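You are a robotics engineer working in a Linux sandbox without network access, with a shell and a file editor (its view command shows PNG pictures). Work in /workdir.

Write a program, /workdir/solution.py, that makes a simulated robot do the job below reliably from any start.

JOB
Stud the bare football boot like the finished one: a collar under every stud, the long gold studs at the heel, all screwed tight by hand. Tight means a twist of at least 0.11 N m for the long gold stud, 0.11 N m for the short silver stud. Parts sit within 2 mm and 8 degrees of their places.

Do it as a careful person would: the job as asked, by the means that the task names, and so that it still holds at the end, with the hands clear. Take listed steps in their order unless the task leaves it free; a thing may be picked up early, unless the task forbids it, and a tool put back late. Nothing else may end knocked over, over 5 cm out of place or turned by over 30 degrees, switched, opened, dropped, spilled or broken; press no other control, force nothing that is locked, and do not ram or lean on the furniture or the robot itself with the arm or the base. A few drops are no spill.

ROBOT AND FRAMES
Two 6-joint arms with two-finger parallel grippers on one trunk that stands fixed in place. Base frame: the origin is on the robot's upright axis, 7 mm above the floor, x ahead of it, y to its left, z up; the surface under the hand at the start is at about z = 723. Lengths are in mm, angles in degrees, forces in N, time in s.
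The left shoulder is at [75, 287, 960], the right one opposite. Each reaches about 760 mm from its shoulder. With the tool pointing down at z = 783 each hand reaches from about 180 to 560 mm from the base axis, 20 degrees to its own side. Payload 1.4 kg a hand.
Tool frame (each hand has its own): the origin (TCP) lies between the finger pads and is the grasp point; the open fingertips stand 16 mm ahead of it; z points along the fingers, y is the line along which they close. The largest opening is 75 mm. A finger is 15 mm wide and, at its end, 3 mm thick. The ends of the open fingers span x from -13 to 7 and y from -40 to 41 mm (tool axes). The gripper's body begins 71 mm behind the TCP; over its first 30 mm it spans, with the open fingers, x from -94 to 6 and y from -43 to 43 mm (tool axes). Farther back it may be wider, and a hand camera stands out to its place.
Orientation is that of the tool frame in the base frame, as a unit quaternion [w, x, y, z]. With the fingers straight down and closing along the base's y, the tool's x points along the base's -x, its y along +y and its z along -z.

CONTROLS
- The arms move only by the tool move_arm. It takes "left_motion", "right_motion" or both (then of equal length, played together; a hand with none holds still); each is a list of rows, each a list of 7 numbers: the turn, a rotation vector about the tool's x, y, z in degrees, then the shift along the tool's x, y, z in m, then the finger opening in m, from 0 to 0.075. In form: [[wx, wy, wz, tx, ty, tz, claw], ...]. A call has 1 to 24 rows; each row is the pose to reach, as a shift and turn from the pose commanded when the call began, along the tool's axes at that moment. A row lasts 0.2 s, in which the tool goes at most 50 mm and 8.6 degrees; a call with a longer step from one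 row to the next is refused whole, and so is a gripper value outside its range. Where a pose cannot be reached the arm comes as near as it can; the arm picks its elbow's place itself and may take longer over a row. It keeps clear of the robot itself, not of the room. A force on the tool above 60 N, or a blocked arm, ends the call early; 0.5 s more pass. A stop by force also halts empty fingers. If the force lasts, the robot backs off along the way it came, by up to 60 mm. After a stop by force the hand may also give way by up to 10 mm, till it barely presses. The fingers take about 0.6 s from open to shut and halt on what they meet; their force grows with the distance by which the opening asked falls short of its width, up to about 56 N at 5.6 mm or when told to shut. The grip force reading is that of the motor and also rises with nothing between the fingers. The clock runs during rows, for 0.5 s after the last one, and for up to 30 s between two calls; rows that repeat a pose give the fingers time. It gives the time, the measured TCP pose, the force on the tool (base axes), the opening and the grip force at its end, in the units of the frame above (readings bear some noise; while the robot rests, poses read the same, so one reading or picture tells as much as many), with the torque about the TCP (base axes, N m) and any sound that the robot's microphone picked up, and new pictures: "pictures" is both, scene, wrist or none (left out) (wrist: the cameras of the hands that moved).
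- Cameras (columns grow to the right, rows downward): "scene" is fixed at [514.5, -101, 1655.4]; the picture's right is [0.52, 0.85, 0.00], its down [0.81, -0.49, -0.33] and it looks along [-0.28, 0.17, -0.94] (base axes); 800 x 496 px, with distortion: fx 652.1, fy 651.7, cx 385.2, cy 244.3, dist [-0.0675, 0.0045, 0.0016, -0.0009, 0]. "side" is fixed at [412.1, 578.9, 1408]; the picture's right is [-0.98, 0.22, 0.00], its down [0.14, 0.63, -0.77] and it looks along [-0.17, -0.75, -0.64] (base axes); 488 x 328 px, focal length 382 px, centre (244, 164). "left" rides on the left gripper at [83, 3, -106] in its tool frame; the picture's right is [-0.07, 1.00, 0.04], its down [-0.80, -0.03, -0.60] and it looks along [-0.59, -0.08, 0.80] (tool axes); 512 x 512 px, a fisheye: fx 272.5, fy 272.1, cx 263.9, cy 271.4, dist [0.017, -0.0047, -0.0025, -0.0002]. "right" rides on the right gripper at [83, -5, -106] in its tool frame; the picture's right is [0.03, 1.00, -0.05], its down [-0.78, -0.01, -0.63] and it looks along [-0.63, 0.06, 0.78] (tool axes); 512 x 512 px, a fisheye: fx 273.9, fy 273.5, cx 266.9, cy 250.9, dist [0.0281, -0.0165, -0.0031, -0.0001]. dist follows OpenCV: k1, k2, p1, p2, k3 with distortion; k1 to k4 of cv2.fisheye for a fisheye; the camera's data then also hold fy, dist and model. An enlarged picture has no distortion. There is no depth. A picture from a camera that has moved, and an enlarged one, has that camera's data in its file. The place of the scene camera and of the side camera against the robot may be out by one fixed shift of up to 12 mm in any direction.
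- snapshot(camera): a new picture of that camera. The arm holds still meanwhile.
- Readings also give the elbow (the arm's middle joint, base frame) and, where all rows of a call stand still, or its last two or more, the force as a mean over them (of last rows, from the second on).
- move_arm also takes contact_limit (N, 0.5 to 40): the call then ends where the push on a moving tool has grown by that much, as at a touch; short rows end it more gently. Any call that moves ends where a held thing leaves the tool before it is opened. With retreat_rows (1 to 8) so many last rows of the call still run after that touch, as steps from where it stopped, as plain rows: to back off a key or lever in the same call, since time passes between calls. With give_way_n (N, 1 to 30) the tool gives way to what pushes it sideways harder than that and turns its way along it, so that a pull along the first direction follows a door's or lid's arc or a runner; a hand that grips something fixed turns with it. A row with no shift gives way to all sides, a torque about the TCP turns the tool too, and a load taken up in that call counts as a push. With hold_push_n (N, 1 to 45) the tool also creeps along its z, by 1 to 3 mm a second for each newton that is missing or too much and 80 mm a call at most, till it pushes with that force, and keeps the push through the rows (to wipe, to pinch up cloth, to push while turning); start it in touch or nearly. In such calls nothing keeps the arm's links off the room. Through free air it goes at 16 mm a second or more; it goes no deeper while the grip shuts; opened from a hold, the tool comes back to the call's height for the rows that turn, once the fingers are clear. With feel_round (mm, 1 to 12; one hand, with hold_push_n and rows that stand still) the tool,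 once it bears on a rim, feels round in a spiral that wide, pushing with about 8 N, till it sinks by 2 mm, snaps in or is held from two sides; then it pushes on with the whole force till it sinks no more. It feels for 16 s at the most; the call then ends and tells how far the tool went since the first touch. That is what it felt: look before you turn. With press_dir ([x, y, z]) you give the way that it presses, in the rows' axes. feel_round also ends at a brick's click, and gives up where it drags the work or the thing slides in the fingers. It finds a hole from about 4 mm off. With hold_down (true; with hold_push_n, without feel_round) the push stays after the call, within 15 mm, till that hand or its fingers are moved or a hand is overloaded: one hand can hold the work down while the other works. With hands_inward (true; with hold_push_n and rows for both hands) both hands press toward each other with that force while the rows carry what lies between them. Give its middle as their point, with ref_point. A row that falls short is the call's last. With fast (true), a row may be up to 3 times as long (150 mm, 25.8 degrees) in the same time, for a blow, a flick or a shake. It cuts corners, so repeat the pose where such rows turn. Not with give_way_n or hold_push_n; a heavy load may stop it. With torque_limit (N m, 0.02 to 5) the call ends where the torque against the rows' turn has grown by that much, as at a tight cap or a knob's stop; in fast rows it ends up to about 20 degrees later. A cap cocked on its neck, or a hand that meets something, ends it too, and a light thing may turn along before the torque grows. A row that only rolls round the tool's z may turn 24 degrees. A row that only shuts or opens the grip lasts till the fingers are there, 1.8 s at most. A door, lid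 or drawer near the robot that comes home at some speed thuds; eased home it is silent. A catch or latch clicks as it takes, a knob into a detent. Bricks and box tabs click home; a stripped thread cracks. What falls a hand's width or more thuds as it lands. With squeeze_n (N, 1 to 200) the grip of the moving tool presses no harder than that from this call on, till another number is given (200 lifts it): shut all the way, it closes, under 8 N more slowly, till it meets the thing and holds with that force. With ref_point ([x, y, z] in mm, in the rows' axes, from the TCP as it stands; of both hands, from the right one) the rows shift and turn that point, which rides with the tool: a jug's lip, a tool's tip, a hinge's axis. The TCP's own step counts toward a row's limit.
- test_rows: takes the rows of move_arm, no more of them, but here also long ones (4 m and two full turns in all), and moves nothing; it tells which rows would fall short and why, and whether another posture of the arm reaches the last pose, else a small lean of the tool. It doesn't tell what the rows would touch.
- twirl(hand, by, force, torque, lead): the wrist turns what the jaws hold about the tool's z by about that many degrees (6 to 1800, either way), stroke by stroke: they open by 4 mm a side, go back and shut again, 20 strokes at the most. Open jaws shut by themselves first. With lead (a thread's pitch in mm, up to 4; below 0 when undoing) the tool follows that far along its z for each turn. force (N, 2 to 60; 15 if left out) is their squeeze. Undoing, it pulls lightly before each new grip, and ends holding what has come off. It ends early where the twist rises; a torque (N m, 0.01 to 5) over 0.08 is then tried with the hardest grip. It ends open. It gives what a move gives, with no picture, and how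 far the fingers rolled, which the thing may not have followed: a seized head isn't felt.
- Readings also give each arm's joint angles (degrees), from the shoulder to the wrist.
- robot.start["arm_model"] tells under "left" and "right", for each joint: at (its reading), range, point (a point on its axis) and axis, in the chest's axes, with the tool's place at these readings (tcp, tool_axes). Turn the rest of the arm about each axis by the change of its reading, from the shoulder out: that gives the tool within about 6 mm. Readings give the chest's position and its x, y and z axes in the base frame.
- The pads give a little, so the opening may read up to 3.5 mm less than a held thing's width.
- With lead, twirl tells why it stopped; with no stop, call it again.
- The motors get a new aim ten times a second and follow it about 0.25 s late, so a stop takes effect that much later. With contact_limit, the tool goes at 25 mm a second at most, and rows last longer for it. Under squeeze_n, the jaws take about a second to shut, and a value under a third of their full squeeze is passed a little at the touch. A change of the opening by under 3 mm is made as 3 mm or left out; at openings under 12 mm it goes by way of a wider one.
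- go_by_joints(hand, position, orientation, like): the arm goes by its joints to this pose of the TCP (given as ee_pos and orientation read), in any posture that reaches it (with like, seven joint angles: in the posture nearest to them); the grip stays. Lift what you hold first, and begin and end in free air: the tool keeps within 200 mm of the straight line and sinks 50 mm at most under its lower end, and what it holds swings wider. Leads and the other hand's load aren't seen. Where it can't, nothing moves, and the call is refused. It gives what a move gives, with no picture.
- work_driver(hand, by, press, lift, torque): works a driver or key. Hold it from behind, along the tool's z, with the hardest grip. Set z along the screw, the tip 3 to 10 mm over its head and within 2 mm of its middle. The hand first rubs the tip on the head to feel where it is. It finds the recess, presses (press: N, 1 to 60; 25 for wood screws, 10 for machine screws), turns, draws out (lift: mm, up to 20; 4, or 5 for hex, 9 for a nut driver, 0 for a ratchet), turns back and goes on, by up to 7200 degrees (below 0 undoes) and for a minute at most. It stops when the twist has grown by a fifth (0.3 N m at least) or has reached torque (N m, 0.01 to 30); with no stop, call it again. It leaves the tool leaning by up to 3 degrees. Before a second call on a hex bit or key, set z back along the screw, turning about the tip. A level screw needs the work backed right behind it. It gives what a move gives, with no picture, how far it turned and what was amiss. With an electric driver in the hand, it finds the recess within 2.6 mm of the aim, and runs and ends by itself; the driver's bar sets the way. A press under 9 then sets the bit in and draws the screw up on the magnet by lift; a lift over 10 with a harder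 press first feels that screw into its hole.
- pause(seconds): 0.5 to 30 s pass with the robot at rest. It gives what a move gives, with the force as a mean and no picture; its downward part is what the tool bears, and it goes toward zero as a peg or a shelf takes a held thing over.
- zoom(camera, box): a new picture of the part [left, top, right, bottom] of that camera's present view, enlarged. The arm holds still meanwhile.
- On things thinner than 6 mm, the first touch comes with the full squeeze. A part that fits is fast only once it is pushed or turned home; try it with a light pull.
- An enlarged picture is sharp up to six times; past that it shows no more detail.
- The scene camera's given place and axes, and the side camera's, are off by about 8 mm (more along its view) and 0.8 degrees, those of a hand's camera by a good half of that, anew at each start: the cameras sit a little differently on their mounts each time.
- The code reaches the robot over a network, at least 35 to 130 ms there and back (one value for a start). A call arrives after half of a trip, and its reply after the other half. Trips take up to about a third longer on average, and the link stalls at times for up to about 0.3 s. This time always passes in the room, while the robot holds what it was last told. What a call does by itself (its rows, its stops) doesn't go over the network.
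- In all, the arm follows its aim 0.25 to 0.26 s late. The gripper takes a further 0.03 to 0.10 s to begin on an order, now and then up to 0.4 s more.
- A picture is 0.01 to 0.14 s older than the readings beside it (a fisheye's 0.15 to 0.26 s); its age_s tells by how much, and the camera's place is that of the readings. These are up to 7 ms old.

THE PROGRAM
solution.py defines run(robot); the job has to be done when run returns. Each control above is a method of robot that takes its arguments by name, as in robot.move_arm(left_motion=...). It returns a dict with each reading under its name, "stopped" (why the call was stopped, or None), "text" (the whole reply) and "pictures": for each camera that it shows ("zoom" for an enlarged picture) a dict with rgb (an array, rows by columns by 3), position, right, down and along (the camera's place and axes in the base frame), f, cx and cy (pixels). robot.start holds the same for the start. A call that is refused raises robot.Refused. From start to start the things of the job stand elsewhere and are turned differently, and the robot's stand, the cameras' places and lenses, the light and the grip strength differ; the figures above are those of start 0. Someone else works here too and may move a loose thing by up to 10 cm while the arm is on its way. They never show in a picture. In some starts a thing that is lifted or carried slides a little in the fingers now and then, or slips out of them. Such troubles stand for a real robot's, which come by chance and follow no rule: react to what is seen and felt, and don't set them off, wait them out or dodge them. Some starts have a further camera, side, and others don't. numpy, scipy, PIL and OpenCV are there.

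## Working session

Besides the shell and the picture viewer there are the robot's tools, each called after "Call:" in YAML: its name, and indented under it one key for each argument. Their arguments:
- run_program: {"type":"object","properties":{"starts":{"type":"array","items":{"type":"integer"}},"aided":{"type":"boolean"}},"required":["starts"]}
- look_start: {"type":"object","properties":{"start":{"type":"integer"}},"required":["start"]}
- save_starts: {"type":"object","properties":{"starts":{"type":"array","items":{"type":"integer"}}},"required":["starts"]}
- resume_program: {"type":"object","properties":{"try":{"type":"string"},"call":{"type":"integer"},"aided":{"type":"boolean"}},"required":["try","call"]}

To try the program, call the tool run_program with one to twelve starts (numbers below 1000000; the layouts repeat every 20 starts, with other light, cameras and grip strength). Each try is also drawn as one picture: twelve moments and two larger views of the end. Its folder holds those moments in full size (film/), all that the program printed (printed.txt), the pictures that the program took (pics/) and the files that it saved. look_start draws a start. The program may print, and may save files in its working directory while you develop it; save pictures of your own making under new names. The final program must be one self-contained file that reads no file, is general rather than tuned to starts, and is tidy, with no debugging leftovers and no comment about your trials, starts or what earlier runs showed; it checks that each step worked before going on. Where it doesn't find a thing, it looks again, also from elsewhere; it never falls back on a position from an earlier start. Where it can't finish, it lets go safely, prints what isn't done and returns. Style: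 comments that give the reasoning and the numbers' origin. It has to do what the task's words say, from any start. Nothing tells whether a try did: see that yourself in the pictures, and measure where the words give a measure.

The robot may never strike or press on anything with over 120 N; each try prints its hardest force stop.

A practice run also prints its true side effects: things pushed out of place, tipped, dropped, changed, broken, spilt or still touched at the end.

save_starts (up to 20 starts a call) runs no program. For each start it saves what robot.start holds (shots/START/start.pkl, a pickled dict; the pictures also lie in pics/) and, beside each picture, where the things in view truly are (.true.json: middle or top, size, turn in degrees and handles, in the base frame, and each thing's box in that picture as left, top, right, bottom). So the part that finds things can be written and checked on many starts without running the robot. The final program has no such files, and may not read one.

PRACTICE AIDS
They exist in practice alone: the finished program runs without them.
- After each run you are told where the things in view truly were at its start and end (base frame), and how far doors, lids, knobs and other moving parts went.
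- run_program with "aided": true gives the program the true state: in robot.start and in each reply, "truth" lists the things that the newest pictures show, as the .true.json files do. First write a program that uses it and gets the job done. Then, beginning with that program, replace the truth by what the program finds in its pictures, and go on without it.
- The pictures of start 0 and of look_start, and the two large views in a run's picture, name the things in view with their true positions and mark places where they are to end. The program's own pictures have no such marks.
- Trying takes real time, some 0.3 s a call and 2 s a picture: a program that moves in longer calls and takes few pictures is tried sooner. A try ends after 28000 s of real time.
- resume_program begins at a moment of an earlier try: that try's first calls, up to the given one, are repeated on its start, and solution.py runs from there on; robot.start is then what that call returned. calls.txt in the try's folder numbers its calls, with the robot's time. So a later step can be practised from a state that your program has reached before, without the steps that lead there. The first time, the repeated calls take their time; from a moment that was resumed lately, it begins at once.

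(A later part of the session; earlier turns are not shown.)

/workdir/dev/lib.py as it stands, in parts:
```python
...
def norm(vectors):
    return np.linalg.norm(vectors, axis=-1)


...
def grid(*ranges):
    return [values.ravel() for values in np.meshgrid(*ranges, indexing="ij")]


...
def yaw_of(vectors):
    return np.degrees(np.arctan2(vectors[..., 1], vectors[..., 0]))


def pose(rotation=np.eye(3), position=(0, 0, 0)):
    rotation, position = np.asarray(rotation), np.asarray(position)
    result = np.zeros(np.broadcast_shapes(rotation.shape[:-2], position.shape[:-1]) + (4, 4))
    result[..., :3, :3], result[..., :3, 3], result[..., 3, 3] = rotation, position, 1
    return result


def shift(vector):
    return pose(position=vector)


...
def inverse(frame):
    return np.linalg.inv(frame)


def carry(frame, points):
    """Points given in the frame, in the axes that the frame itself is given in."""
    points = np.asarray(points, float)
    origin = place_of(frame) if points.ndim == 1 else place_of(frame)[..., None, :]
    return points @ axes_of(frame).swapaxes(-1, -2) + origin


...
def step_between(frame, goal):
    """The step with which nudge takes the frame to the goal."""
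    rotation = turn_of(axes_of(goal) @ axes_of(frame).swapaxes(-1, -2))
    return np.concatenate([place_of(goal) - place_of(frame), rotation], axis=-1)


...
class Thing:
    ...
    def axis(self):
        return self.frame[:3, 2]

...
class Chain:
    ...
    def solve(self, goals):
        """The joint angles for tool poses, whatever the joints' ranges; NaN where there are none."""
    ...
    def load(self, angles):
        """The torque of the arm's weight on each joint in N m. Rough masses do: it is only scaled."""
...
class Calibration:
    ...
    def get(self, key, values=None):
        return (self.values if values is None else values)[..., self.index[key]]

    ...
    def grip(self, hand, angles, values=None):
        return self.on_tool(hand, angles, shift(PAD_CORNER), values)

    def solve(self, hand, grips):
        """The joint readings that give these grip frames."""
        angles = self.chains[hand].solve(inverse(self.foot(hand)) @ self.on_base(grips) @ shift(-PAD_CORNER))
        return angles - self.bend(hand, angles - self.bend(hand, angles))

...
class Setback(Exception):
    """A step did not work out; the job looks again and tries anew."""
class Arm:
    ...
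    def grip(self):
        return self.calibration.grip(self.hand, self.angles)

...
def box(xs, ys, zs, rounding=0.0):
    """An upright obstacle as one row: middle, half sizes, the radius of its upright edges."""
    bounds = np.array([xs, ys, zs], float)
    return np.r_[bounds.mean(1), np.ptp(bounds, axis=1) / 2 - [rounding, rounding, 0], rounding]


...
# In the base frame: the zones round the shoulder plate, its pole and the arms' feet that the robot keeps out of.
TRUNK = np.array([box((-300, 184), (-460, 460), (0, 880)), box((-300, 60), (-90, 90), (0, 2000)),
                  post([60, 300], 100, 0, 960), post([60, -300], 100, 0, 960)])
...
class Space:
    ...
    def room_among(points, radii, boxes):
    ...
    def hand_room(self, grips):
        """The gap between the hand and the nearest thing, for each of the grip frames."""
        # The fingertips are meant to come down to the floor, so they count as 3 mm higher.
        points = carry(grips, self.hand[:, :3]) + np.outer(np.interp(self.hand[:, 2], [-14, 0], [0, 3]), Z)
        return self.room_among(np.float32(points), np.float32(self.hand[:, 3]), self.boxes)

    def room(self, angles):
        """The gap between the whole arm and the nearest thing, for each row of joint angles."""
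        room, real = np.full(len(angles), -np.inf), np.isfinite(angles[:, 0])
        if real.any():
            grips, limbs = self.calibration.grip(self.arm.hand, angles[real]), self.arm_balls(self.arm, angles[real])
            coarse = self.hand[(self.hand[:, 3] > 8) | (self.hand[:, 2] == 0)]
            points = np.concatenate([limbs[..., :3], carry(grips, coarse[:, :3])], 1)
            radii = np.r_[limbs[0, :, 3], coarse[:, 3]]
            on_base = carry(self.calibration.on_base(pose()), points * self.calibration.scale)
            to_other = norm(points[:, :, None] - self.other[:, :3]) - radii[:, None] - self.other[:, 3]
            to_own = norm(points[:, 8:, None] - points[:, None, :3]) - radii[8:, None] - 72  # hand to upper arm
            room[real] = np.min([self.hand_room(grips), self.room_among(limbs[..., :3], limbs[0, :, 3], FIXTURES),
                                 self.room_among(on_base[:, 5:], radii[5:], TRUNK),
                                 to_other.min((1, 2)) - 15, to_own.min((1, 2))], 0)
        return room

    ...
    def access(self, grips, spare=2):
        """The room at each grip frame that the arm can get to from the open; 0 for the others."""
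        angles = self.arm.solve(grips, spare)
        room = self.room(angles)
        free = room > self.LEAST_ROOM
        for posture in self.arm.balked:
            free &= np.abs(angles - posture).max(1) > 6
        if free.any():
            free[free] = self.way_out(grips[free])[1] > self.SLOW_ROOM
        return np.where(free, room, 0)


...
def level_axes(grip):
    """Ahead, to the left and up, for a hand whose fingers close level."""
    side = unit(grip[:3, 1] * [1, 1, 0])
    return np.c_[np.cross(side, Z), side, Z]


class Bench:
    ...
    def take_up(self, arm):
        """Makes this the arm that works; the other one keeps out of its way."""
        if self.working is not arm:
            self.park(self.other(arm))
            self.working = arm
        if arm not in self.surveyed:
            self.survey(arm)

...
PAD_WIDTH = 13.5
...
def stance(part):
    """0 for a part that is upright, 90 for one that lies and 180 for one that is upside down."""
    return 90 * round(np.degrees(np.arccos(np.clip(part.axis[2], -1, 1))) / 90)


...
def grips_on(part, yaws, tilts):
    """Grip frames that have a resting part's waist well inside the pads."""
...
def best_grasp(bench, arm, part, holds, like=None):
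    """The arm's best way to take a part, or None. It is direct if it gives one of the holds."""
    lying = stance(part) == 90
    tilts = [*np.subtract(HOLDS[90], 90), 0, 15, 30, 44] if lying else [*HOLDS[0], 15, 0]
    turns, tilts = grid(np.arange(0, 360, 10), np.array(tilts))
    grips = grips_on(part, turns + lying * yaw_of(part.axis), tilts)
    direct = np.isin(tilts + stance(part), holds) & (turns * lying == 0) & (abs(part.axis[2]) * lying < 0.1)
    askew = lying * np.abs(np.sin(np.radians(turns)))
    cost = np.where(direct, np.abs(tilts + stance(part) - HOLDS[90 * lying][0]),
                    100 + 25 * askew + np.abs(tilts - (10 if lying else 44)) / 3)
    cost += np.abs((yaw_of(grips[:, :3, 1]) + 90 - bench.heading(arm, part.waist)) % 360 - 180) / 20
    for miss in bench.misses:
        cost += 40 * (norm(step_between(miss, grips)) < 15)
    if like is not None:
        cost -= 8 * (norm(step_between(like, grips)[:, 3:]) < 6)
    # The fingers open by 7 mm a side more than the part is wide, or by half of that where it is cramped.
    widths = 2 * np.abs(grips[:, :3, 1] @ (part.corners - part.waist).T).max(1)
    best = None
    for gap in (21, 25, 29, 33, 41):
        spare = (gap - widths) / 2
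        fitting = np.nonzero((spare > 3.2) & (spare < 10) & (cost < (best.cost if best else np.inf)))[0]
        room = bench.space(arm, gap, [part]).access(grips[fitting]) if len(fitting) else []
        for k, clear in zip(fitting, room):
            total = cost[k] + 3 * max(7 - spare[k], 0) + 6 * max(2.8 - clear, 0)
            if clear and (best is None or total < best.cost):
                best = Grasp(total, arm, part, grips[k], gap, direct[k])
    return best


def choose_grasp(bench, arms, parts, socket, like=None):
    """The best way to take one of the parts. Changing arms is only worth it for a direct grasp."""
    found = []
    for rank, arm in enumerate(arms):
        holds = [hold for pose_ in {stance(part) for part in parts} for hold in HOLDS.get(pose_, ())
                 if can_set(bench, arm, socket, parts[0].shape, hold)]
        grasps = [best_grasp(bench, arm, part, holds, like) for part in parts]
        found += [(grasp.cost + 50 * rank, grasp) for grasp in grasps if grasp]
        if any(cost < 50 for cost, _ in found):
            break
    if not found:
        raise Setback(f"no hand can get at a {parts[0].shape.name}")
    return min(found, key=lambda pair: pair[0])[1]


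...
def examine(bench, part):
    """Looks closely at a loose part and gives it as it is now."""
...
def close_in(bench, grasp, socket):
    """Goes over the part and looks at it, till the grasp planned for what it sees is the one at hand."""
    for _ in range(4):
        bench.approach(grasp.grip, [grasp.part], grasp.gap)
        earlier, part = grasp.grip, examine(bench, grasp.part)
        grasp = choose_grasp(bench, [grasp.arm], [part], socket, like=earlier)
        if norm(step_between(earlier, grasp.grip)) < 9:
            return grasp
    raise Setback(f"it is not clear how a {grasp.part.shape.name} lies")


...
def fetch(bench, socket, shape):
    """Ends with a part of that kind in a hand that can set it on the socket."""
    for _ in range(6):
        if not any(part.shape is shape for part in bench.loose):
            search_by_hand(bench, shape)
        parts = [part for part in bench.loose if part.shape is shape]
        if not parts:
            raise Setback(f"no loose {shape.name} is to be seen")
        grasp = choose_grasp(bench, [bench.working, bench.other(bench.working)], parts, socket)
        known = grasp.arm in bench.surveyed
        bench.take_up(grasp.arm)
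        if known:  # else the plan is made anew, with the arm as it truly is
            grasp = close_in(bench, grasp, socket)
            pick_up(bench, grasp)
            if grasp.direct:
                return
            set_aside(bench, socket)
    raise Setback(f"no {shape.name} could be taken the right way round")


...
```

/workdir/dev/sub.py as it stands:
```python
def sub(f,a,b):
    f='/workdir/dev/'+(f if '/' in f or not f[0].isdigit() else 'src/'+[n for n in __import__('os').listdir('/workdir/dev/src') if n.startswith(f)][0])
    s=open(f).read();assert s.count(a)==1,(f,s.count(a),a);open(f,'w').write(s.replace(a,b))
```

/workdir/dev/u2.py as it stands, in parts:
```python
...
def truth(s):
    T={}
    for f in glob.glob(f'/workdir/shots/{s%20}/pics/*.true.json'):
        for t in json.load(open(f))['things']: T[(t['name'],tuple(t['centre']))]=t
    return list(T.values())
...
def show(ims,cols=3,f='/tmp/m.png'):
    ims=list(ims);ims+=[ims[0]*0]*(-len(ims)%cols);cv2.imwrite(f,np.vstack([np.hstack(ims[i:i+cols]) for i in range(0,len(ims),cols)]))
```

```bash
cd /workdir && cat dev/src/90_* dev/src/95_* dev/rec.py dev/t8.py dev/t7.py
```

```text
# ---------------------------------------------------------------------------------------------
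# Fitting collars and studs
# ---------------------------------------------------------------------------------------------

LEAD = 0.8  # mm a turn, as on any M5 thread
SEAT = COLLAR.top - SINK  # how high over its socket a tight stud's hexagon lies
TIGHT = 0.16  # N m: the 0.11 that is asked for, and twice the scatter of the reading
OFFSETS = (0, 0.8, -0.8, 1.6, -1.6)  # tried along the line of sight, where the camera is least sure


def see_fitted(picture, socket, shape, height):
    """The part as it shows on a socket at about that height; None if it is not there or not upright."""
    at = SOCKETS[socket] + height * Z
    ahead = unit((at - place_of(picture.frame)) * [1, 1, 0])
    spins = [0] if shape is COLLAR else range(0, 60, 6)
    _, guess, moved = picture.best_match([Thing(shape, pose(about(Z, spin), at)) for spin in spins], 5)
    part = picture.fit(picture.slid(guess, moved, ahead), [0.1, 0.5, 1, 4, 2, 10], np.c_[ahead, np.cross(Z, ahead), Z])
    #P A = np.c_[ahead, np.cross(Z, ahead), Z]; free = picture.fit(part, [2, .5, 1, 1, 1, 3], A)
    #P P('    fitted', shape.name[:6], picture.evidence(part), (place_of(part.frame) - SOCKETS[socket]) @ A, np.degrees(part.axis @ A)[:2], 'free', (place_of(free.frame) - SOCKETS[socket]) @ A)
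    off = norm((place_of(part.frame) - at)[:2])
    return part if picture.evidence(part) > SEEN / 2 and off < 2 and part.axis[2] > np.cos(np.radians(8)) else None


def height_of(part, socket):
    return (place_of(part.frame) - SOCKETS[socket])[2]


def bring(bench, socket, count):
    """Takes the held part near its socket. Gives so many grip frames, going round clockwise, in which
    its lower end is on the bush."""
    held = bench.held
    grip = pose(attitude(0, hold_of(held)))
    grip = shift(SOCKETS[socket] + BUSH.top * Z - carry(grip @ held.frame, held.shape.bottom * Z)) @ grip
    grips = swing(bench, bench.working, socket, grip)
    #P P(' bring', socket, held.shape.name, 'hold', hold_of(held), 'run', len(grips), 'corner', place_of(grip) - SOCKETS[socket])
    if len(grips) < count:
        raise Setback(f"the {held.shape.name} cannot be brought to its socket the way it is held")
    grips = grips[(len(grips) - count) // 2:][:count]
    bench.approach(grips[0], [held])
    return grips


def lower_onto(bench, socket, grip, offset):
    """Lines the held part up over the bush, by eye, and lets it down. The shoulder alone makes
    that move: joints that stay stuck cannot spoil the aim."""
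    arm, shape, (ahead, side, _) = bench.working, bench.held.shape, level_axes(grip).T
    top, hover = SOCKETS[socket] + BUSH.top * Z + offset * ahead, 4 if shape is COLLAR else 7
    sinking = arm.slopes(carry(bench.held.frame, shape.bottom * Z), arm.path(grip))[:3, 1]
    up = -unit(sinking)
    axes = np.c_[unit(np.cross(side, up)), unit(np.cross(up, np.cross(side, up))), up]
    for look in range(7):
        picture = see_held(bench)
        end = bench.held.frame @ shift(shape.bottom * Z)
        goal = pose(attitude(yaw_of(ahead), hold_of(bench.held)) @ axes_of(end), top + hover * up)
        off = (place_of(arm.grip @ end) - top) @ axes
        #P P('   off', off)
        if norm(step_between(arm.grip @ end, goal)) > 5:
            arm.glide(shift(up) @ goal @ inverse(end), 0.25)
        elif norm(off[:2]) > 0.2 + 0.06 * look:
            arm.settle(goal, [0.2, 0.2, 2, 2, 2, 5], axes, end)
        else:
            break
    if shape is not COLLAR and not see_fitted(picture, socket, COLLAR, 0):
        del bench.fitted[socket, COLLAR]
        raise Setback("a collar is gone from its socket")
    drop = (place_of(arm.grip @ end) - top) @ up + 3 + (BUSH.top if shape is COLLAR else 0)
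    arm.follow([arm.angles + np.eye(6)[1] * drop / norm(sinking)], 0.1, press=0)
    #P P('   down', (place_of(arm.grip @ end) - top) @ level_axes(grip))
    check_grip(bench)


def fit_collar(bench, socket):
    arm, (grip,) = bench.working, bring(bench, socket, 1)
    for offset in OFFSETS:
        lower_onto(bench, socket, grip, offset)
        if height_of(bench.carried, socket) < BUSH.top / 2:
            break
        arm.glide(shift(8 * Z) @ arm.grip, 0.2)
    else:
        raise Setback("a collar does not go over its bush")
    bench.held, collar = None, SEATED_COLLARS[socket]
    bench.fitted[socket, COLLAR] = collar
    arm.set_fingers(OPEN)
    seen = see_fitted(bench.look(collar.waist), socket, COLLAR, 0)
    if not seen or abs(height_of(seen, socket)) > 1.5:
        bench.loose.append(bench.fitted.pop((socket, COLLAR)))
        raise Setback("a collar did not stay on its socket")


def comes_off(arm):
    """A light pull: the soft arm makes a few newtons of an aim that lies 8 mm higher."""
    before = arm.grip
    arm.glide(shift(8 * Z) @ before, 0.15, press=0)
    #P P('   pull', step_between(before, arm.grip), arm.gap)
    return step_between(before, arm.grip)[2] > 4


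def start_thread(bench, socket):
    """Stands the held stud on its bush and turns it, pressing lightly, till the thread has caught."""
    arm, shape, grips = bench.working, bench.held.shape, bring(bench, socket, 7)
    for offset in OFFSETS:
        lower_onto(bench, socket, grips[0], offset)
        # From here on the stud may be fast, and whatever goes wrong, the hand must let go before it leaves.
        held, stud, bench.held = bench.held, bench.carried, None
        bench.fitted[socket, shape] = stud
        tip = carry(stud.frame, shape.bottom * Z)
        arm.follow(arm.path(pose(about(Z, -10.0 * np.arange(1, 7)), tip) @ shift(-tip) @ arm.grip), press=3)
        #P P('   turned', carry(arm.grip @ held.frame, shape.bottom * Z) - SOCKETS[socket] - BUSH.top * Z, arm.gap)
        if not comes_off(arm):
            return
        bench.held = held
        del bench.fitted[socket, shape]
    raise Setback(f"the thread of a {shape.name} does not catch")


def tighten(arm, stroke):
    """Turns the gripped stud in steps of 5 degrees till it stands fast and its corners force the jaws
    apart. Gives the greatest twist on it, or None if it ran free. Joint friction shows in the torque,
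    so the readings taken while it runs free are the zero."""
    path, closed, twist = arm.path(stroke), arm.gap, 0
    for before, after in zip(path, path[1:]):
        arm.sides = np.sign(after - before)
        for angles in ((before + after) / 2, after):
            arm.send([arm.leading(angles)])
            reading = arm.reply[arm.hand + "_moment"][2]
            twist, closed = max(twist, reading - np.median(arm.idle_twists)), min(closed, arm.gap)
            #P TW.append((reading, round(arm.gap, 1)))
            if arm.gap > closed + 0.55 or twist > 2 * TIGHT:
                return twist
            arm.idle_twists.append(reading)
    return None


def screw_down(bench, socket):
    """Runs a started stud down stroke by stroke, and tightens it."""
    arm, shape, stroke = bench.working, STUDS[socket], best_stroke(bench, bench.working, socket)
    if not len(stroke):
        arm = bench.other(arm)
        bench.take_up(arm)
        stroke = best_stroke(bench, arm, socket)
    if not len(stroke):
        raise Setback(f"no hand can turn a {shape.name}")
    stud, lead = bench.fitted[socket, shape], LEAD * (len(stroke) // 6) / 6
    #P P(' stroke', len(stroke), np.degrees(np.arcsin(-stroke[0][2, 0])), yaw_of(level_axes(stroke[0])[:, 0]))
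    if norm(place_of(arm.grip) - stud.waist) > 12:
        bench.approach(stroke[0], [stud], OPEN)
        come_down(bench, stroke[0], stud.waist)
    height, unseen, squeeze = height_of(stud, socket), np.inf, 35
    for _ in range(int(8 / lead)):
        arm.set_fingers(OPEN)
        nearest = norm(step_between(arm.grip, stroke)).argmin()
        arm.follow(arm.path(shift(2 * Z) @ stroke[nearest::-1]))
        if unseen > min(1, height - SEAT - 0.5) and unseen > 0:
            stud = see_fitted(bench.look(SOCKETS[socket] + (height + 4) * Z), socket, shape, height)
            if stud:
                bench.fitted[socket, shape], height = stud, height_of(stud, socket)
            unseen = 0
        arm.settle(stroke[0], [1, 0.8, 1, 2, 2, 3], level_axes(stroke[0]))
        running = height - SEAT > lead + 0.3
        arm.set_fingers(0, 12 if running else squeeze)
        #P P('   closed', arm.gap, 'height', height, running)
        if not gripping(arm, shape):
            del bench.fitted[socket, shape]
            raise Setback(f"a {shape.name} is not on its socket")
        if running:
            arm.follow(arm.path(stroke[1:]), 1.2, press=1)
            #P P('   ran', step_between(stroke[-1], arm.grip), arm.gap, arm.reply[arm.hand + '_moment'][2])
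            height, unseen = height - lead, unseen + lead
            continue
        twist = tighten(arm, stroke)
        #P P('   tighten', twist, TW[-8:], len(TW), np.median(arm.idle_twists)); TW.clear()
        if twist is not None and twist < TIGHT:
            squeeze = 55
        elif twist is not None:
            arm.set_fingers(OPEN)
            stud = see_fitted(bench.look(SOCKETS[socket] + (SEAT + 4) * Z), socket, shape, SEAT)
            if not stud or abs(height_of(stud, socket) - SEAT) > 1:
                raise Setback(f"a {shape.name} stands fast, but not on its collar")
            bench.fitted[socket, shape], bench.twists[socket] = stud, twist
            return
    raise Setback(f"a {shape.name} does not get tight")


# ---------------------------------------------------------------------------------------------
# The job
# ---------------------------------------------------------------------------------------------

NAMES = [f"{row} {place}" for row in ("far", "near") for place in ("heel", "middle", "toe")]
PATIENCE = 6  # setbacks at one step before it is left undone


def take_stock(bench):
    """Gets the hands out of the way and finds the board and the loose parts."""
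    arm = bench.working or bench.arms["right"]
    if arm.gap < 4:
        bench.held = None
    if not bench.held and arm.opening == 0:
        arm.set_fingers(OPEN)
    bench.take_up(arm)
    search_from_above(bench)


def do_step(bench, socket, shape, setbacks):
    if (socket, shape) not in bench.fitted:
        if bench.held and (bench.held.shape is not shape or setbacks % 2 == 0):
            set_aside(bench, socket)  # the same hold has failed twice, so the part is taken afresh
        if not bench.held:
            fetch(bench, socket, shape)
        (fit_collar if shape is COLLAR else start_thread)(bench, socket)
    if shape is not COLLAR:
        screw_down(bench, socket)
        print(f"{NAMES[socket]}: {shape.name} on its collar, twisted with {bench.twists[socket]:.2f} N m")


def steps_left(bench):
    """Collars before studs, and far sockets first, so that the hand need not reach over a stud."""
    order = np.argsort(-norm(SOCKETS - bench.shoulder(bench.arms["right"])))
    return ([(socket, COLLAR) for socket in order if (socket, COLLAR) not in bench.fitted]
            + [(socket, STUDS[socket]) for socket in order if socket not in bench.twists])


def do_job(bench):
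    setbacks, up_to_date = Counter(), False
    while True:
        steps = [(socket, shape) for socket, shape in steps_left(bench)
                 if setbacks[socket, shape] < PATIENCE and (shape is COLLAR or (socket, COLLAR) in bench.fitted)]
        if not steps:
            return
        try:
            #P P('STEP', steps[0][0], steps[0][1].name, 'time', bench.arms['right'].reply['time'])
            if not up_to_date:
                take_stock(bench)
            do_step(bench, *steps[0], setbacks[steps[0]])
            up_to_date = True
        except (Setback, bench.robot.Refused) as trouble:
            print(f"{NAMES[steps[0][0]]}: {trouble}")
            #P P('SETBACK', trouble); LIMIT(sum(setbacks.values()))
            setbacks[steps[0]] += 1
            up_to_date = False


def stand_clear(bench):
    """Puts down what is still held, lets go and folds the arms."""
    arm = bench.working
    try:
        if bench.held and arm.gap > 4:
            set_aside(bench, 0)
        arm.set_fingers(OPEN)
        bench.park(arm)
    except (Setback, bench.robot.Refused) as trouble:
        print(f"The {arm.hand} hand is not back at rest: {trouble}")


def run(robot):
    bench = Bench(robot)
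    try:
        bench.begin()
        do_job(bench)
    except (Setback, robot.Refused) as trouble:
        print(trouble)
    if bench.working:
        stand_clear(bench)
    undone = [f"{NAMES[socket]} {shape.name}" for socket, shape in steps_left(bench)]
    print("Not done: " + ", ".join(undone) if undone else "All six studs are on their collars and tight.")
import pickle, traceback
np.set_printoptions(precision=2,suppress=True,linewidth=170)
class Rec:
    def __init__(s,r): s.r=r;s.start=r.start;s.Refused=r.Refused;s.log=[];s.n=0;s.keep('start',{},r.start)
    def keep(s,name,kw,o):
        d=dict(o);d['pictures']={k:{a:b for a,b in p.items() if a!='rgb'} for k,p in (o.get('pictures') or {}).items()}
        s.log.append((name,kw,d,s.n));s.n+=bool(d['pictures'])
    def __getattr__(s,name):
        def f(**kw):
            try: o=getattr(s.r,name)(**kw)
            except s.Refused as e: s.log.append((name,kw,str(e),s.n));raise
            s.keep(name,kw,o);return o
        return f
    def save(s):
        if not vars(s.r).get('fake',0): pickle.dump(s.log,open('log.pkl','wb'));open('trace.txt','w').write('\n'.join(TRACE)+'\n')
TRACE=[];TW=[];MAXSET=0
def LIMIT(n):
    if n>=MAXSET: raise RuntimeError('too many setbacks')
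def P(*a):
    t='[%d] '%(len(REC.log)-1)+' '.join('%.2f'%x if isinstance(x,(float,np.floating)) else str(x) for x in a);TRACE.append(t)
    if vars(REC.r).get('fake',0)>1: print(t)
def run(robot):
    global REC
    REC=Rec(robot)
    try: main(REC)
    except Exception:
        if vars(robot).get('fake',0): raise
        e=traceback.format_exc();print(e[-40:] if 'too many' in e else e[-600:])
    finally: REC.save()
from t7 import *
import lib
def studs(s):
    B,sc=board(s);Bi=inverse(nudge(pose(),B));out=[]
    for t in truth(s):
        if not t['name'].endswith('stud'): continue
        sh=GOLD if 'gold' in t['name'] else SILVER;R=about(Z,t['yaw']-90-B[5])@about(Y,t['tilt']);c=carry(Bi,t['centre'])/sc
        p=Thing(sh,pose(R,c-R@sh.middle))
        if t['tilt']==90: p.frame[2,3]=6.05+(0 if c[2]>2 else TABLE_Z)
        out.append((p,t['centre']))
    return out
def one(s):
    b=fake(s);S=studs(s);b.loose+=[p for p,_ in S];o=''
    for p,c in S+[(p,carry(b.calibration.on_base(pose()),p.waist)) for p in STOCK]:
        g=[best_grasp(b,b.arms[h],p,HOLDS[0]+HOLDS[90]) for h in('right','left')]
        if not any(x and x.cost<135 for x in g): o+='%2d %s %s base %s axis %.0f lean %.0f  %s\n'%(s,p.shape.name[:6],p.waist.round(),np.round(c[:2]),yaw_of(p.axis),np.degrees(np.arccos(p.axis[2])),[x and round(x.cost) for x in g])
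    return o+('' if len(S)==6 else f'{s}: {len(S)} studs\n')
if __name__=='__main__':
    if len(sys.argv)>1: lib.TRUNK[0]=box((-300,float(sys.argv[1])),(-460,460),(0,float(sys.argv[2])))
    print(''.join(Pool(2).map(one,range(20))))
from u2 import *
from multiprocessing import Pool
class R: pass
def fake(s):
    r=R();r.start=start(s);b=Bench(r);B,sc=board(s);c=b.calibration;c.values[c.index['board']]=B;c.values[c.index['scale']]=sc
    for a in b.arms.values(): a.angles=FOLDED+np.eye(6)[0]*(-35 if a.hand=='left' else 0)
    b.working=b.arms['right'];return b
def one(s):
    b=fake(s);o='%2d'%s;t=time.time()
    for k in range(6):
        o+=' |'
        for h in('right','left'):
            a=b.arms[h];o+=' '+''.join('c' if can_set(b,a,k,COLLAR,x) else '.' for x in (42,48))+''.join('s' if can_set(b,a,k,GOLD,x) else '.' for x in (58,68))+str(len(best_stroke(b,a,k))//6)
    return o+' %.1f'%(time.time()-t)
if __name__=='__main__': print('\n'.join(Pool(2).map(one,range(20))))
```

```bash
cd /workdir && python3 dev/build.py lib; cat dev/py dev/u2.py dev/t9.py dev/build.py; time timeout 500 dev/py dev/t8.py
```

```text
#!/bin/bash
OMP_NUM_THREADS=1 OPENBLAS_NUM_THREADS=1 PYTHONPATH=/workdir/dev:/workdir:$PYTHONPATH exec python3 "$@"
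from lib import *
import pickle,json,glob,time,sys,os
np.set_printoptions(precision=2,suppress=True,linewidth=170)
def data(f):
    p=json.load(open(f[:-4]+'.json'));p['rgb']=cv2.imread(f)[:,:,::-1].copy();return p
def start(s): return pickle.load(open(f'/workdir/shots/{s}/start.pkl','rb'))
def truth(s):
    T={}
    for f in glob.glob(f'/workdir/shots/{s%20}/pics/*.true.json'):
        for t in json.load(open(f))['things']: T[(t['name'],tuple(t['centre']))]=t
    return list(T.values())
def board(s):
    T=truth(s);g=lambda n:[t for t in T if t['name'].startswith(n)]
    b=g('boot work')[0];d=np.array(g('finished')[0]['centre'])-g('bare')[0]['centre']
    return np.array([*b['centre'][:2],g('bare')[0]['foot_top_z'][0],0,0,np.degrees(np.arctan2(d[1],d[0]))-90]),b['size'][0]/620
def draw(p,things,half=None,size=512,centre=None):
    c=p.pixels(things[0].middle if centre is None else centre) if half else p.size/2;h=half*p.grain(things[0].middle if centre is None else centre) if half else p.size.max()/2;k=size/2/h
    im=cv2.warpAffine(p.rgb,np.c_[k*np.eye(2),size/2-k*c],(size,size),flags=cv2.INTER_CUBIC);im=np.uint8(255*(np.clip(im,0,255)/255)**.75)[:,:,::-1].copy()
    for t in things:
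        for u in p.outline(t,2)[1]: cv2.circle(im,tuple(np.int32(((u-c)*k+size/2)*16)),12,(255,0,255),-1,cv2.LINE_AA,4)
    return im
def show(ims,cols=3,f='/tmp/m.png'):
    ims=list(ims);ims+=[ims[0]*0]*(-len(ims)%cols);cv2.imwrite(f,np.vstack([np.hstack(ims[i:i+cols]) for i in range(0,len(ims),cols)]))
from u2 import *
import re
D=pickle.load(open('runs/010_start2/keep.pkl','rb'));B=[];FREE=[]
for T,q,t in D:
    m=re.search(r"row (\d+): the arm would meet the robot's body; short by ([\d.]+)",t)
    if m and int(m[1])>1: B.append(shift([float(m[2]),0,0])@T[int(m[1])-1]);FREE+=list(T[:int(m[1])-1])
    elif 'short' not in t: FREE+=list(T)
B=np.array(B);FREE=np.array(FREE)
if __name__=='__main__':
    G=B@shift(PAD_CORNER);cam=carry(G,[87,0,-133.]);H=hand_balls(30);body=H[H[:,2]==-100];P=carry(G,body[:,:3]);k=P[:,:,0].argmin(1);bp=P[np.arange(len(P)),k]
    yaw=(yaw_of(G[:,:3,1])+90)%360-180;tilt=np.degrees(np.arcsin(-G[:,2,0]))
    for i in np.argsort(cam[:,2]):
        if G[i,2,3]<830 and G[i,1,3]>-400: print('tip',G[i,:3,3].round().astype(int),'yaw %d tilt %d'%(yaw[i],tilt[i]),'cam',cam[i].round().astype(int),'body',bp[i].round().astype(int)[[0,2]])
import sys,glob,re
# usage: build.py final -> clean solution.py ; build.py dev [extra files] -> traced solution.py ; build.py lib -> only dev/lib.py
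src=''.join(open(f).read() for f in sorted(glob.glob('/workdir/dev/src/*.py')))
clean=re.sub(r'(?m)^ *#P .*\n','',src).rstrip()+'\n'
open('/workdir/dev/lib.py','w').write(clean)
if sys.argv[1]=='final': open('/workdir/solution.py','w').write(clean)
if sys.argv[1]=='dev':
    dev=re.sub(r'(?m)^( *)#P ',r'\1',src).replace('def run(robot)','def main(robot)')
    open('/workdir/solution.py','w').write(dev+''.join(open(f).read() for f in ['/workdir/dev/rec.py']+sys.argv[2:]))
 0 long g [-107. -110.    6.] base [311. -54.] axis -80 lean 90  [None, None]
 0 long g [-114. -230.    6.] base [ 288. -174.] axis -131 lean 90  [None, None]
 2 short  [-124. -273.    6.] base [ 226. -269.] axis -179 lean 90  [None, None]
 4 long g [ -56. -223.    6.] base [ 395. -296.] axis -97 lean 90  [None, None]
 4 short  [-150.  -80.   -2.] base [ 328. -146.] axis -172 lean 110  [None, None]
 7 long g [ -58. -107.    6.] base [ 395. -105.] axis -60 lean 90  [None, None]
 7 short  [ -58. -174.    6.] base [ 402. -170.] axis -56 lean 90  [None, None]
 8 long g [-104.  -88.    6.] base [307. -70.] axis -74 lean 90  [None, None]
 9 short  [ -12. -156.    6.] base [ 353. -278.] axis 2 lean 90  [138, None]
13 short  [ -59. -160.    6.] base [ 495. -124.] axis 180 lean 90  [None, None]
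17 long g [-107.  -84.    6.] base [315.  10.] axis -89 lean 90  [None, None]
19 short  [  -1. -164.    6.] base [543. -80.] axis 73 lean 90  [141, 143]

real	0m49.881s
user	1m34.127s
sys	0m0.401s
```

```bash
cd /workdir && ls runs; cat dev/tr dev/sub.py; head -c 6000 runs/017*/trace.txt | sed -n 1,200p | cut -c1-170 | sed -n 20,100p
```

```text
002_start0
003_start0
004_start0
005_start0
006_start0
006_start10
006_start16
006_start2
007_start0
007_start2
007_start9
008_start2
009_start2
010_start2
011_start2
012_start2
013_start12
013_start13
013_start18
013_start3
013_start4
013_start6
014_start2
015_start2
016_start2
017_start2
#!/bin/bash
# dev/tr RUN from to [grep-v pattern]
awk -v a=$2 -v b=$3 '{n=substr($1,2)+0; if(n>=a&&n<=b)print}' /workdir/runs/$1/trace.txt | grep -Ev "${4:-^$}" | sed -E 's/ +/ /g; s/\[ /[/g; s/ \]/]/g; s/([ [-])0\./\1./g' | cut -c1-170
def sub(f,a,b):
    f='/workdir/dev/'+(f if '/' in f or not f[0].isdigit() else 'src/'+[n for n in __import__('os').listdir('/workdir/dev/src') if n.startswith(f)][0])
    s=open(f).read();assert s.count(a)==1,(f,s.count(a),a);open(f,'w').write(s.replace(a,b))
[39]     settle 5 [-0.09  0.28 -0.21  0.6  -0.31 -0.13]
[41]   closed 12.83 24.20 [-0.24 -0.42  0.49  0.19  0.68  0.06]
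[42]  bring 0 long gold stud hold 57.69 run 9 corner [-2.09  0.   13.97]
[46]     look 6 of 5 [-0.15 -0.1  -0.46 -0.07  0.03 -0.03]
[46]     held [45.7 39.7 39.7] [1.07 0.05 0.08 0.26 0.37] gap 12.83
[46]    off [-7.09  1.09 31.31]
[49]     look 7 of 4 [ 0.12  0.06  0.09 -0.05 -0.06  0.02]
[49]     held [40.2  34.17 34.6 ] [-0.17 -0.01 -0.03 -0.03  0.32] gap 12.83
[49]    off [-0.74  0.24  8.43]
[54]     settle 5 [-0.06 -0.09 -0.78  0.26 -0.66 -0.08]
[56]     look 7 of 4 [ 0.09 -0.09  0.03 -0.12 -0.09  0.06]
[56]     held [41.2  35.02 35.02] [ 0.    0.01 -0.   -0.01  0.02] gap 12.83
[56]    off [ 0.08 -0.05  7.81]
[56]     fitted collar 26.70 [-0.04 -0.07 -0.41] [0.46 0.02] free [-0.13 -0.07 -0.39]
[57]    down [ 0.33 -0.02 -0.55]
[58]    turned [ 0.61  0.91 -1.59] 11.14
[59]    pull [ 0.6  -0.71  1.48  0.06 -0.03 -0.17] 11.14
[59]  stroke 13 42.00 87.71
[64]     look 2 of 3 [-0.24 -0.21 -0.04 -0.03  0.    0.02]
[64]     fitted long g 51.90 [ 0.14 -0.22 12.4 ] [ 1.22 -0.18] free [ 0.68 -0.23 12.28]
[67]     settle 3 [-0.38 -0.09 -0.07 -0.13 -0.07  0.16]
[70]    closed 11.54 height 12.40 True
[71]    ran [-0.28  1.12 -0.42  0.38 -0.07  0.13] 11.54 0.09
[79]     settle 5 [-0.03 -0.6   0.9   0.02 -0.01 -0.43]
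[82]    closed 11.54 height 12.13 True
[83]    ran [-1.3   1.67 -1.3   0.4   0.51  0.62] 11.54 0.03
[88]     settle 2 [-0.32  0.16  0.69  0.24  0.09 -0.32]
[91]    closed 11.54 height 11.86 True
[92]    ran [-0.26  1.31 -1.09  0.16  0.24  0.33] 11.54 0.07
[96]     settle 1 [-0.24 -0.6   0.35 -0.33 -0.12 -0.12]
[99]    closed 11.54 height 11.60 True
[100]    ran [-0.4   1.25 -0.82  0.13  0.39  0.54] 11.54 0.07
[105]     look 2 of 4 [ 0.34 -0.28  0.01 -0.02 -0.06 -0.02]
[105]     fitted long g 53.00 [ 0.35 -0.37 11.39] [ 1.15 -0.16] free [ 1.21 -0.38 11.22]
[108]     settle 3 [ 0.18  0.22 -0.79 -0.02  0.24 -0.31]
[111]    closed 11.54 height 11.39 True
[112]    ran [-0.76  1.52  0.09  0.27  0.25  0.55] 11.54 0.07
[119]     settle 4 [ 0.49 -0.3   0.31 -0.21  0.08  0.42]
[122]    closed 11.54 height 11.13 True
[123]    ran [-0.81  1.49 -0.89  0.18  0.61  0.57] 11.54 0.05
[127]     settle 1 [-0.02  0.12 -0.09 -0.24 -0.23  0.08]
[130]    closed 11.54 height 10.86 True
[131]    ran [-0.57  1.48 -0.55  0.4   0.5   0.54] 11.54 0.09
[139]     settle 5 [-0.01 -0.18 -0.05 -0.35 -0.32 -0.15]
[142]    closed 11.54 height 10.59 True
[143]    ran [-0.59  1.42 -0.89  0.29  0.49  0.62] 11.54 0.07
[148]     look 2 of 4 [-0.   -0.32 -0.04 -0.03 -0.03  0.01]
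[148]     fitted long g 53.95 [ 0.26 -0.1  10.29] [ 0.8  -0.04] free [ 0.66 -0.1  10.2 ]
[149]     settle 1 [-0.79 -0.13  0.05 -0.26  0.01  0.01]
[152]    closed 11.54 height 10.29 True
[153]    ran [-0.04  0.79 -0.46  0.35  0.08  0.43] 11.54 0.04
[157]     settle 1 [-0.24 -0.11  0.52  0.08 -0.25 -0.4 ]
[160]    closed 11.54 height 10.02 True
[161]    ran [-0.77  1.43 -1.14  0.12  0.4   0.47] 11.54 0.07
[165]     settle 1 [ 0.79 -0.79 -0.05 -0.75 -0.5   0.36]
[168]    closed 11.54 height 9.76 True
[169]    ran [-1.15  1.43 -0.62  0.32  0.6   0.65] 11.54 0.05
[174]     look 2 of 4 [-0.23 -0.18 -0.1  -0.03  0.    0.03]
[174]     fitted long g 51.30 [ 0.15 -0.17  9.58] [0.67 0.05] free [ 0.4  -0.18  9.52]
[175]     settle 1 [-0.25 -0.47  0.45  0.15  0.01 -0.63]
[178]    closed 11.54 height 9.58 True
[179]    ran [-0.19  1.03 -0.9   0.35  0.15  0.61] 11.54 0.06
[183]     settle 1 [ 0.98 -0.25  0.92 -0.32 -0.24 -0.21]
[186]    closed 11.54 height 9.31 True
[187]    ran [-1.44  1.62 -1.08  0.18  0.66  0.78] 11.54 0.05
[192]     look 2 of 4 [-0.23 -0.15 -0.12 -0.03  0.01  0.03]
[192]     fitted long g 52.45 [ 0.06 -0.15  9.08] [0.71 0.12] free [ 0.22 -0.16  9.04]
[194]     settle 2 [-0.19  0.12 -0.4   0.18 -0.11  0.03]
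[197]    closed 11.54 height 9.08 True
[198]    ran [-0.33  1.06 -0.09  0.16  0.1   0.57] 11.54 0.05
[203]     look 3 of 4 [-0.12  0.11 -0.01 -0.06 -0.06  0.09]
[203]     fitted long g 44.30 [-0.01 -0.09  8.74] [1.01 0.14] free [ 0.2  -0.09  8.7 ]
[204]     settle 1 [-0.41 -0.22 -0.6  -0.11 -0.26 -0.06]
[206]    closed 11.14 height 8.74 False
[230]    tighten None [(0.07, np.float64(11.1)), (0.1, np.float64(11.1)), (0.07, np.float64(11.1)), (0.08, np.float64(11.1)), (0.09, np.float64(11.1)), (0.05, np.float64(
[235]     settle 2 [-0.67  0.42 -0.01  0.56 -0.47  0.16]
[237]    closed 11.14 height 8.74 False
[261]    tighten None [(0.09, np.float64(11.1)), (0.09, np.float64(11.1)), (0.1, np.float64(11.1)), (0.11, np.float64(11.1)), (0.09, np.float64(11.1)), (0.06, np.float64(
[265] 
```

```bash
cd /workdir && cat > /tmp/a.py <<'E'
import pickle,sys
L=pickle.load(open('runs/017_start2/log.pkl','rb'));t=None
for i,(n,kw,d,_) in enumerate(L):
    if isinstance(d,str) or 'time' not in d: continue
    if 83<=i<=100 or 203<=i<=210:
        m=kw.get('right_motion');print(i,n,len(m) if m else '', '%.1f'%(d['time']-t),d['right_grip_width'],kw.get('squeeze_n',''))
    t=d['time']
E
dev/py /tmp/a.py; dev/tr 017_start2 230 420 'settle|look|ran|held|off' | cut -c1-110
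```

```text
83 move_arm 21 4.8 11.6 
84 move_arm 4 1.4 30.6 200
85 move_arm 15 3.7 30.6 
86 move_arm 15 3.6 30.6 
87 move_arm 2 1.0 30.6 
88 move_arm 2 1.0 30.6 
89 move_arm 4 1.4 12.6 12
90 move_arm 4 1.5 11.6 12
91 move_arm 4 1.4 11.6 12
92 move_arm 21 4.8 11.6 
93 move_arm 4 1.4 30.6 200
94 move_arm 15 3.6 30.6 
95 move_arm 15 3.7 30.6 
96 move_arm 2 1.0 30.6 
97 move_arm 4 1.4 12.2 12
98 move_arm 4 1.4 11.6 12
99 move_arm 4 1.4 11.6 12
100 move_arm 21 4.9 11.6 
204 move_arm 2 1.4 30.6 
205 move_arm 4 1.4 11.2 35
206 move_arm 4 1.4 11.2 35
207 move_arm 1 0.9 11.2 
208 move_arm 1 0.9 11.2 
209 move_arm 1 0.8 11.2 
210 move_arm 1 0.8 11.2 
[230] tighten None [(0.07, np.float64(11.1)), (0.1, np.float64(11.1)), (0.07, np.float64(11.1)), (0.08, np.flo
[237] closed 11.14 height 8.74 False
[261] tighten None [(0.09, np.float64(11.1)), (0.09, np.float64(11.1)), (0.1, np.float64(11.1)), (0.11, np.flo
[267] closed 11.14 height 8.74 False
[287] tighten .28 [(0.15, np.float64(11.1)), (0.2, np.float64(11.1)), (0.23, np.float64(11.1)), (0.33, np.floa
[290] fitted long g 44.90 [-.06 .28 8.05] [2.56 .04] free [.15 .29 8.]
[290] STEP 3 long gold stud time 962.00
[290] grasp right long gold stud [-120.52 -98.07 6.03] cost 124.60 gap 29 yaw 137.68 tilt 30.00 False
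[295] examine long gold stud 50.25 [-.62 .13 -.48] [.93 -.38 -.] [.92 -.38 -.]
[305] closed 12.83 24.00 [.47 -.02 .5 .15 -.11 1.01]
[306] resting -59.98 30.02 63 2 right [58, 54, 63, 68, 72]
[306] aside [-35. -260. 2.45] 100.00
[315] grasp right long gold stud [-37.44 -256.88 7.13] cost 4.92 gap 29 yaw -80.16 tilt -32.00 True
[319] examine long gold stud 53.55 [-.12 1.86 -1.31] [.17 -.99 -.] [.19 -.98 -.01]
[334] closed 12.83 25.00 [.96 -.09 -.01 .18 -.84 .78]
[335] bring 3 long gold stud hold 57.98 run 12 corner [-1.58 . 13.88]
[351] fitted collar 27.75 [-.02 .01 -.47] [.62 -.2] free [.05 .01 -.48]
[352] down [.26 .14 -.68]
[353] turned [-.47 1.01 -1.03] 12.83
[354] pull [.02 -.24 1.51 .14 .2 -.1] 12.83
[354] stroke 19 36.00 131.08
[359] fitted long g 52.95 [-.03 -. 12.53] [2.27 -.35] free [.13 -. 12.48]
[365] closed 11.54 height 12.53 True
[378] closed 11.54 height 12.13 True
[388] closed 11.54 height 11.73 True
[395] fitted long g 51.15 [.02 -.03 11.29] [2.18 -.42] free [.26 -.03 11.2]
[398] closed 11.54 height 11.29 True
[407] closed 11.54 height 10.89 True
[416] closed 11.54 height 10.49 True
```

```bash
cd /workdir && cat > /tmp/a.py <<'E'
from u2 import *
from collections import Counter
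print(Counter(t['name'] for s in range(20) for t in truth(s)))
print([(s,t['tilt']) for s in range(20) for t in truth(s) if t['name'].endswith('stud') and t['tilt'] not in (0,90)])
show([cv2.resize(cv2.imread(glob.glob(f'shots/{s}/pics/*scene.png')[0]),None,fx=.6,fy=.6,interpolation=cv2.INTER_AREA) for s in (0,2,4,7,13,19)],3)
E
dev/py /tmp/a.py
```

```text
Counter({'stud collar': 120, 'short silver stud': 80, 'long gold stud': 40, 'bare football boot': 20, 'boot work board': 20, 'finished football boot': 20})
[(4, 110)]
```

View /tmp/m.png

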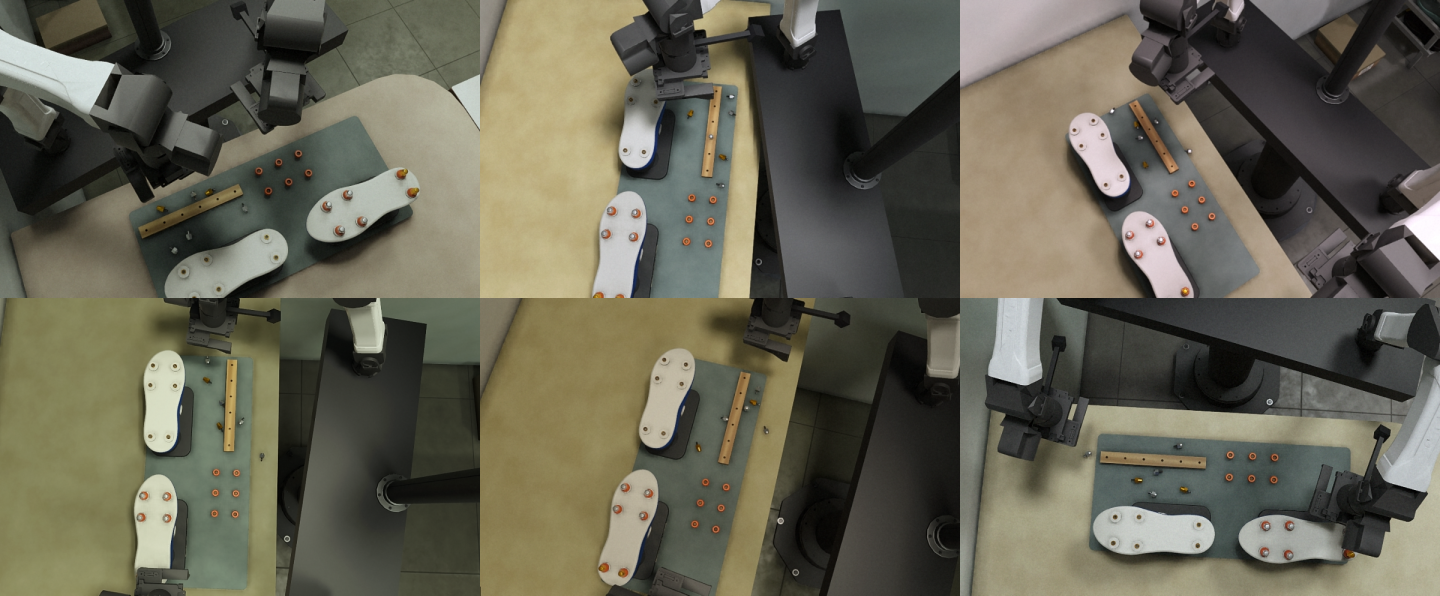

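```bash
cd /workdir && cat > /tmp/e.py <<'E'
from sub import sub
# trunk
sub('60','box((-300, 184), (-460, 460), (0, 880))','box((-300, 177), (-460, 460), (0, 872))')
sub('60','''                                 self.room_among(on_base[:, 5:], radii[5:], TRUNK),''','''                                 self.room_among(on_base[:, 5:], counted[5:], TRUNK),''')
sub('60','''            on_base = carry(self.calibration.on_base(pose()), points''','''            counted = np.r_[limbs[0, :, 3], coarse[:, 3] * (coarse[:, 0] < 0)]  # the robot takes the camera for a point
            on_base = carry(self.calibration.on_base(pose()), points''')
sub('60','''        angles = self.arm.solve(grips, spare)
        room = self.room(angles)
''','''        angles, free = np.full((len(grips), 6), np.nan), self.hand_room(grips) > self.LEAST_ROOM
        if free.any():
            angles[free] = self.arm.solve(grips[free], spare)
        room = self.room(angles)
''')
# slides
sub('80','''    turns, tilts = grid(np.arange(0, 360, 10), np.array(tilts))
    grips = grips_on(part, turns + lying * yaw_of(part.axis), tilts)
    direct = np.isin(tilts + stance(part), holds) & (turns * lying == 0) & (abs(part.axis[2]) * lying < 0.1)
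''','''    # Hard by the rack, the hand may have to slide along till the part is only just inside its pads.
    turns, tilts, slides = grid(np.arange(0, 360, 10), np.array(tilts), [0, -2, 2, -4, 4] if lying else [0])
    grips = grips_on(part, turns + lying * yaw_of(part.axis), tilts)
    grips = shift(slides[:, None] * np.cross(grips[:, :3, 1], Z)) @ grips
    across, _, inward = -carry(inverse(grips), part.waist).T
    inside = (slides == 0) | (np.min([across, inward, PAD_WIDTH - across], 0) > 1.8)
    direct = (np.isin(tilts + stance(part), holds) & (turns * lying == 0) & (slides == 0)
              & (abs(part.axis[2]) * lying < 0.1))
''')
sub('80','''100 + 25 * askew + np.abs(tilts - (10 if lying else 44)) / 3)''','''100 + 25 * askew + np.abs(tilts - (10 if lying else 44)) / 3 + 2 * np.abs(slides))''')
sub('80','''np.nonzero((spare > 3.2) & (spare < 10) & (cost''','''np.nonzero(inside & (spare > 3.2) & (spare < 10) & (cost''')
sub('80','''    if not found:
        raise Setback(f"no hand can get at a {parts[0].shape.name}")
    return min(found, key=lambda pair: pair[0])[1]''','''    return min(found, key=lambda pair: pair[0])[1] if found else None''')
sub('80','''"""The best way to take one of the parts. Changing''','''"""The best way to take one of the parts, or None. Changing''')
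sub('85','''        earlier, part = grasp.grip, examine(bench, grasp.part)
        grasp = choose_grasp(bench, [grasp.arm], [part], socket, like=earlier)
        if norm(step_between(earlier, grasp.grip)) < 9:
            return grasp
    raise Setback(f"it is not clear how a {grasp.part.shape.name} lies")''','''        earlier, part = grasp, examine(bench, grasp.part)
        grasp = choose_grasp(bench, [grasp.arm], [part], socket, like=earlier.grip)
        if not grasp and norm(part.waist - earlier.part.waist) < 2:
            return earlier._replace(part=part, direct=False)
        if not grasp or norm(step_between(earlier.grip, grasp.grip)) < 9:
            return grasp
    raise Setback(f"it is not clear how a {grasp.part.shape.name} lies")''')
sub('85','''    """Goes over the part and looks at it, till the grasp planned for what it sees is the one at hand."""''','''    """Goes over the part and looks at it, till the grasp planned for what it sees is the one at hand.
    Gives None if this hand cannot get at it after all."""''')
sub('85','''        known = grasp.arm in bench.surveyed
        bench.take_up(grasp.arm)
        if known:  # else the plan is made anew, with the arm as it truly is
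            grasp = close_in(bench, grasp, socket)
            pick_up''','''        if not grasp:
            raise Setback(f"no hand can get at a {shape.name}")
        known = grasp.arm in bench.surveyed  # if not, the plan is made anew with the arm as it truly is
        bench.take_up(grasp.arm)
        grasp = known and close_in(bench, grasp, socket)
        if grasp:
            pick_up''')
E
dev/py /tmp/e.py; python3 dev/build.py lib
cat > /tmp/e.py <<'E'
from sub import sub
sub('t8.py',"[x and round(x.cost) for x in g])","[x and (round(x.cost),int(x.gap),round((yaw_of(level_axes(x.grip)[:,0])-yaw_of(p.axis))%360),round(np.degrees(np.arcsin(-x.grip[2,0])))) for x in g])")
sub('t8.py','x.cost<135','x.cost<125')
E
dev/py /tmp/e.py; time timeout 560 dev/py dev/t8.py
```

```text
 0 long g [-107. -110.    6.] base [311. -54.] axis -80 lean 90  [(139, 41, 80, 15), (138, 41, 80, 15)]
 2 short  [-124. -273.    6.] base [ 226. -269.] axis -179 lean 90  [(140, 25, 160, -18), (146, 33, 60, 44)]
 4 long g [ -56. -223.    6.] base [ 395. -296.] axis -97 lean 90  [(135, 41, 100, 15), None]
 5 short  [ -52. -128.    6.] base [ 417. -254.] axis 109 lean 90  [(129, 41, 240, 15), None]
 7 long g [ -58. -107.    6.] base [ 395. -105.] axis -60 lean 90  [(132, 41, 60, 15), (134, 41, 60, 15)]
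 7 short  [ -58. -174.    6.] base [ 402. -170.] axis -56 lean 90  [(138, 41, 60, 15), None]
 8 long g [-104.  -88.    6.] base [307. -70.] axis -74 lean 90  [None, (148, 41, 260, 0)]
 9 short  [ -12. -156.    6.] base [ 353. -278.] axis 2 lean 90  [(137, 33, 320, 44), None]
15 short  [-112. -164.    6.] base [345. -86.] axis -85 lean 90  [(131, 41, 90, 15), (132, 41, 90, 15)]
16 long g [-110. -179.    6.] base [340. -52.] axis 114 lean 90  [(132, 41, 250, 15), (134, 41, 250, 15)]
17 long g [-107.  -84.    6.] base [315.  10.] axis -89 lean 90  [(137, 41, 90, 15), (138, 41, 90, 15)]
17 short  [ -50. -170.    6.] base [386. -65.] axis 132 lean 90  [(125, 33, 210, 30), (125, 33, 210, 30)]
19 short  [ -54. -158.    6.] base [489. -83.] axis -80 lean 90  [(127, 41, 80, 15), (135, 41, 80, 30)]
19 short  [  -1. -164.    6.] base [543. -80.] axis 73 lean 90  [(141, 41, 280, 44), (142, 41, 280, 44)]

real	1m9.957s
user	2m7.956s
sys	0m0.617s
```

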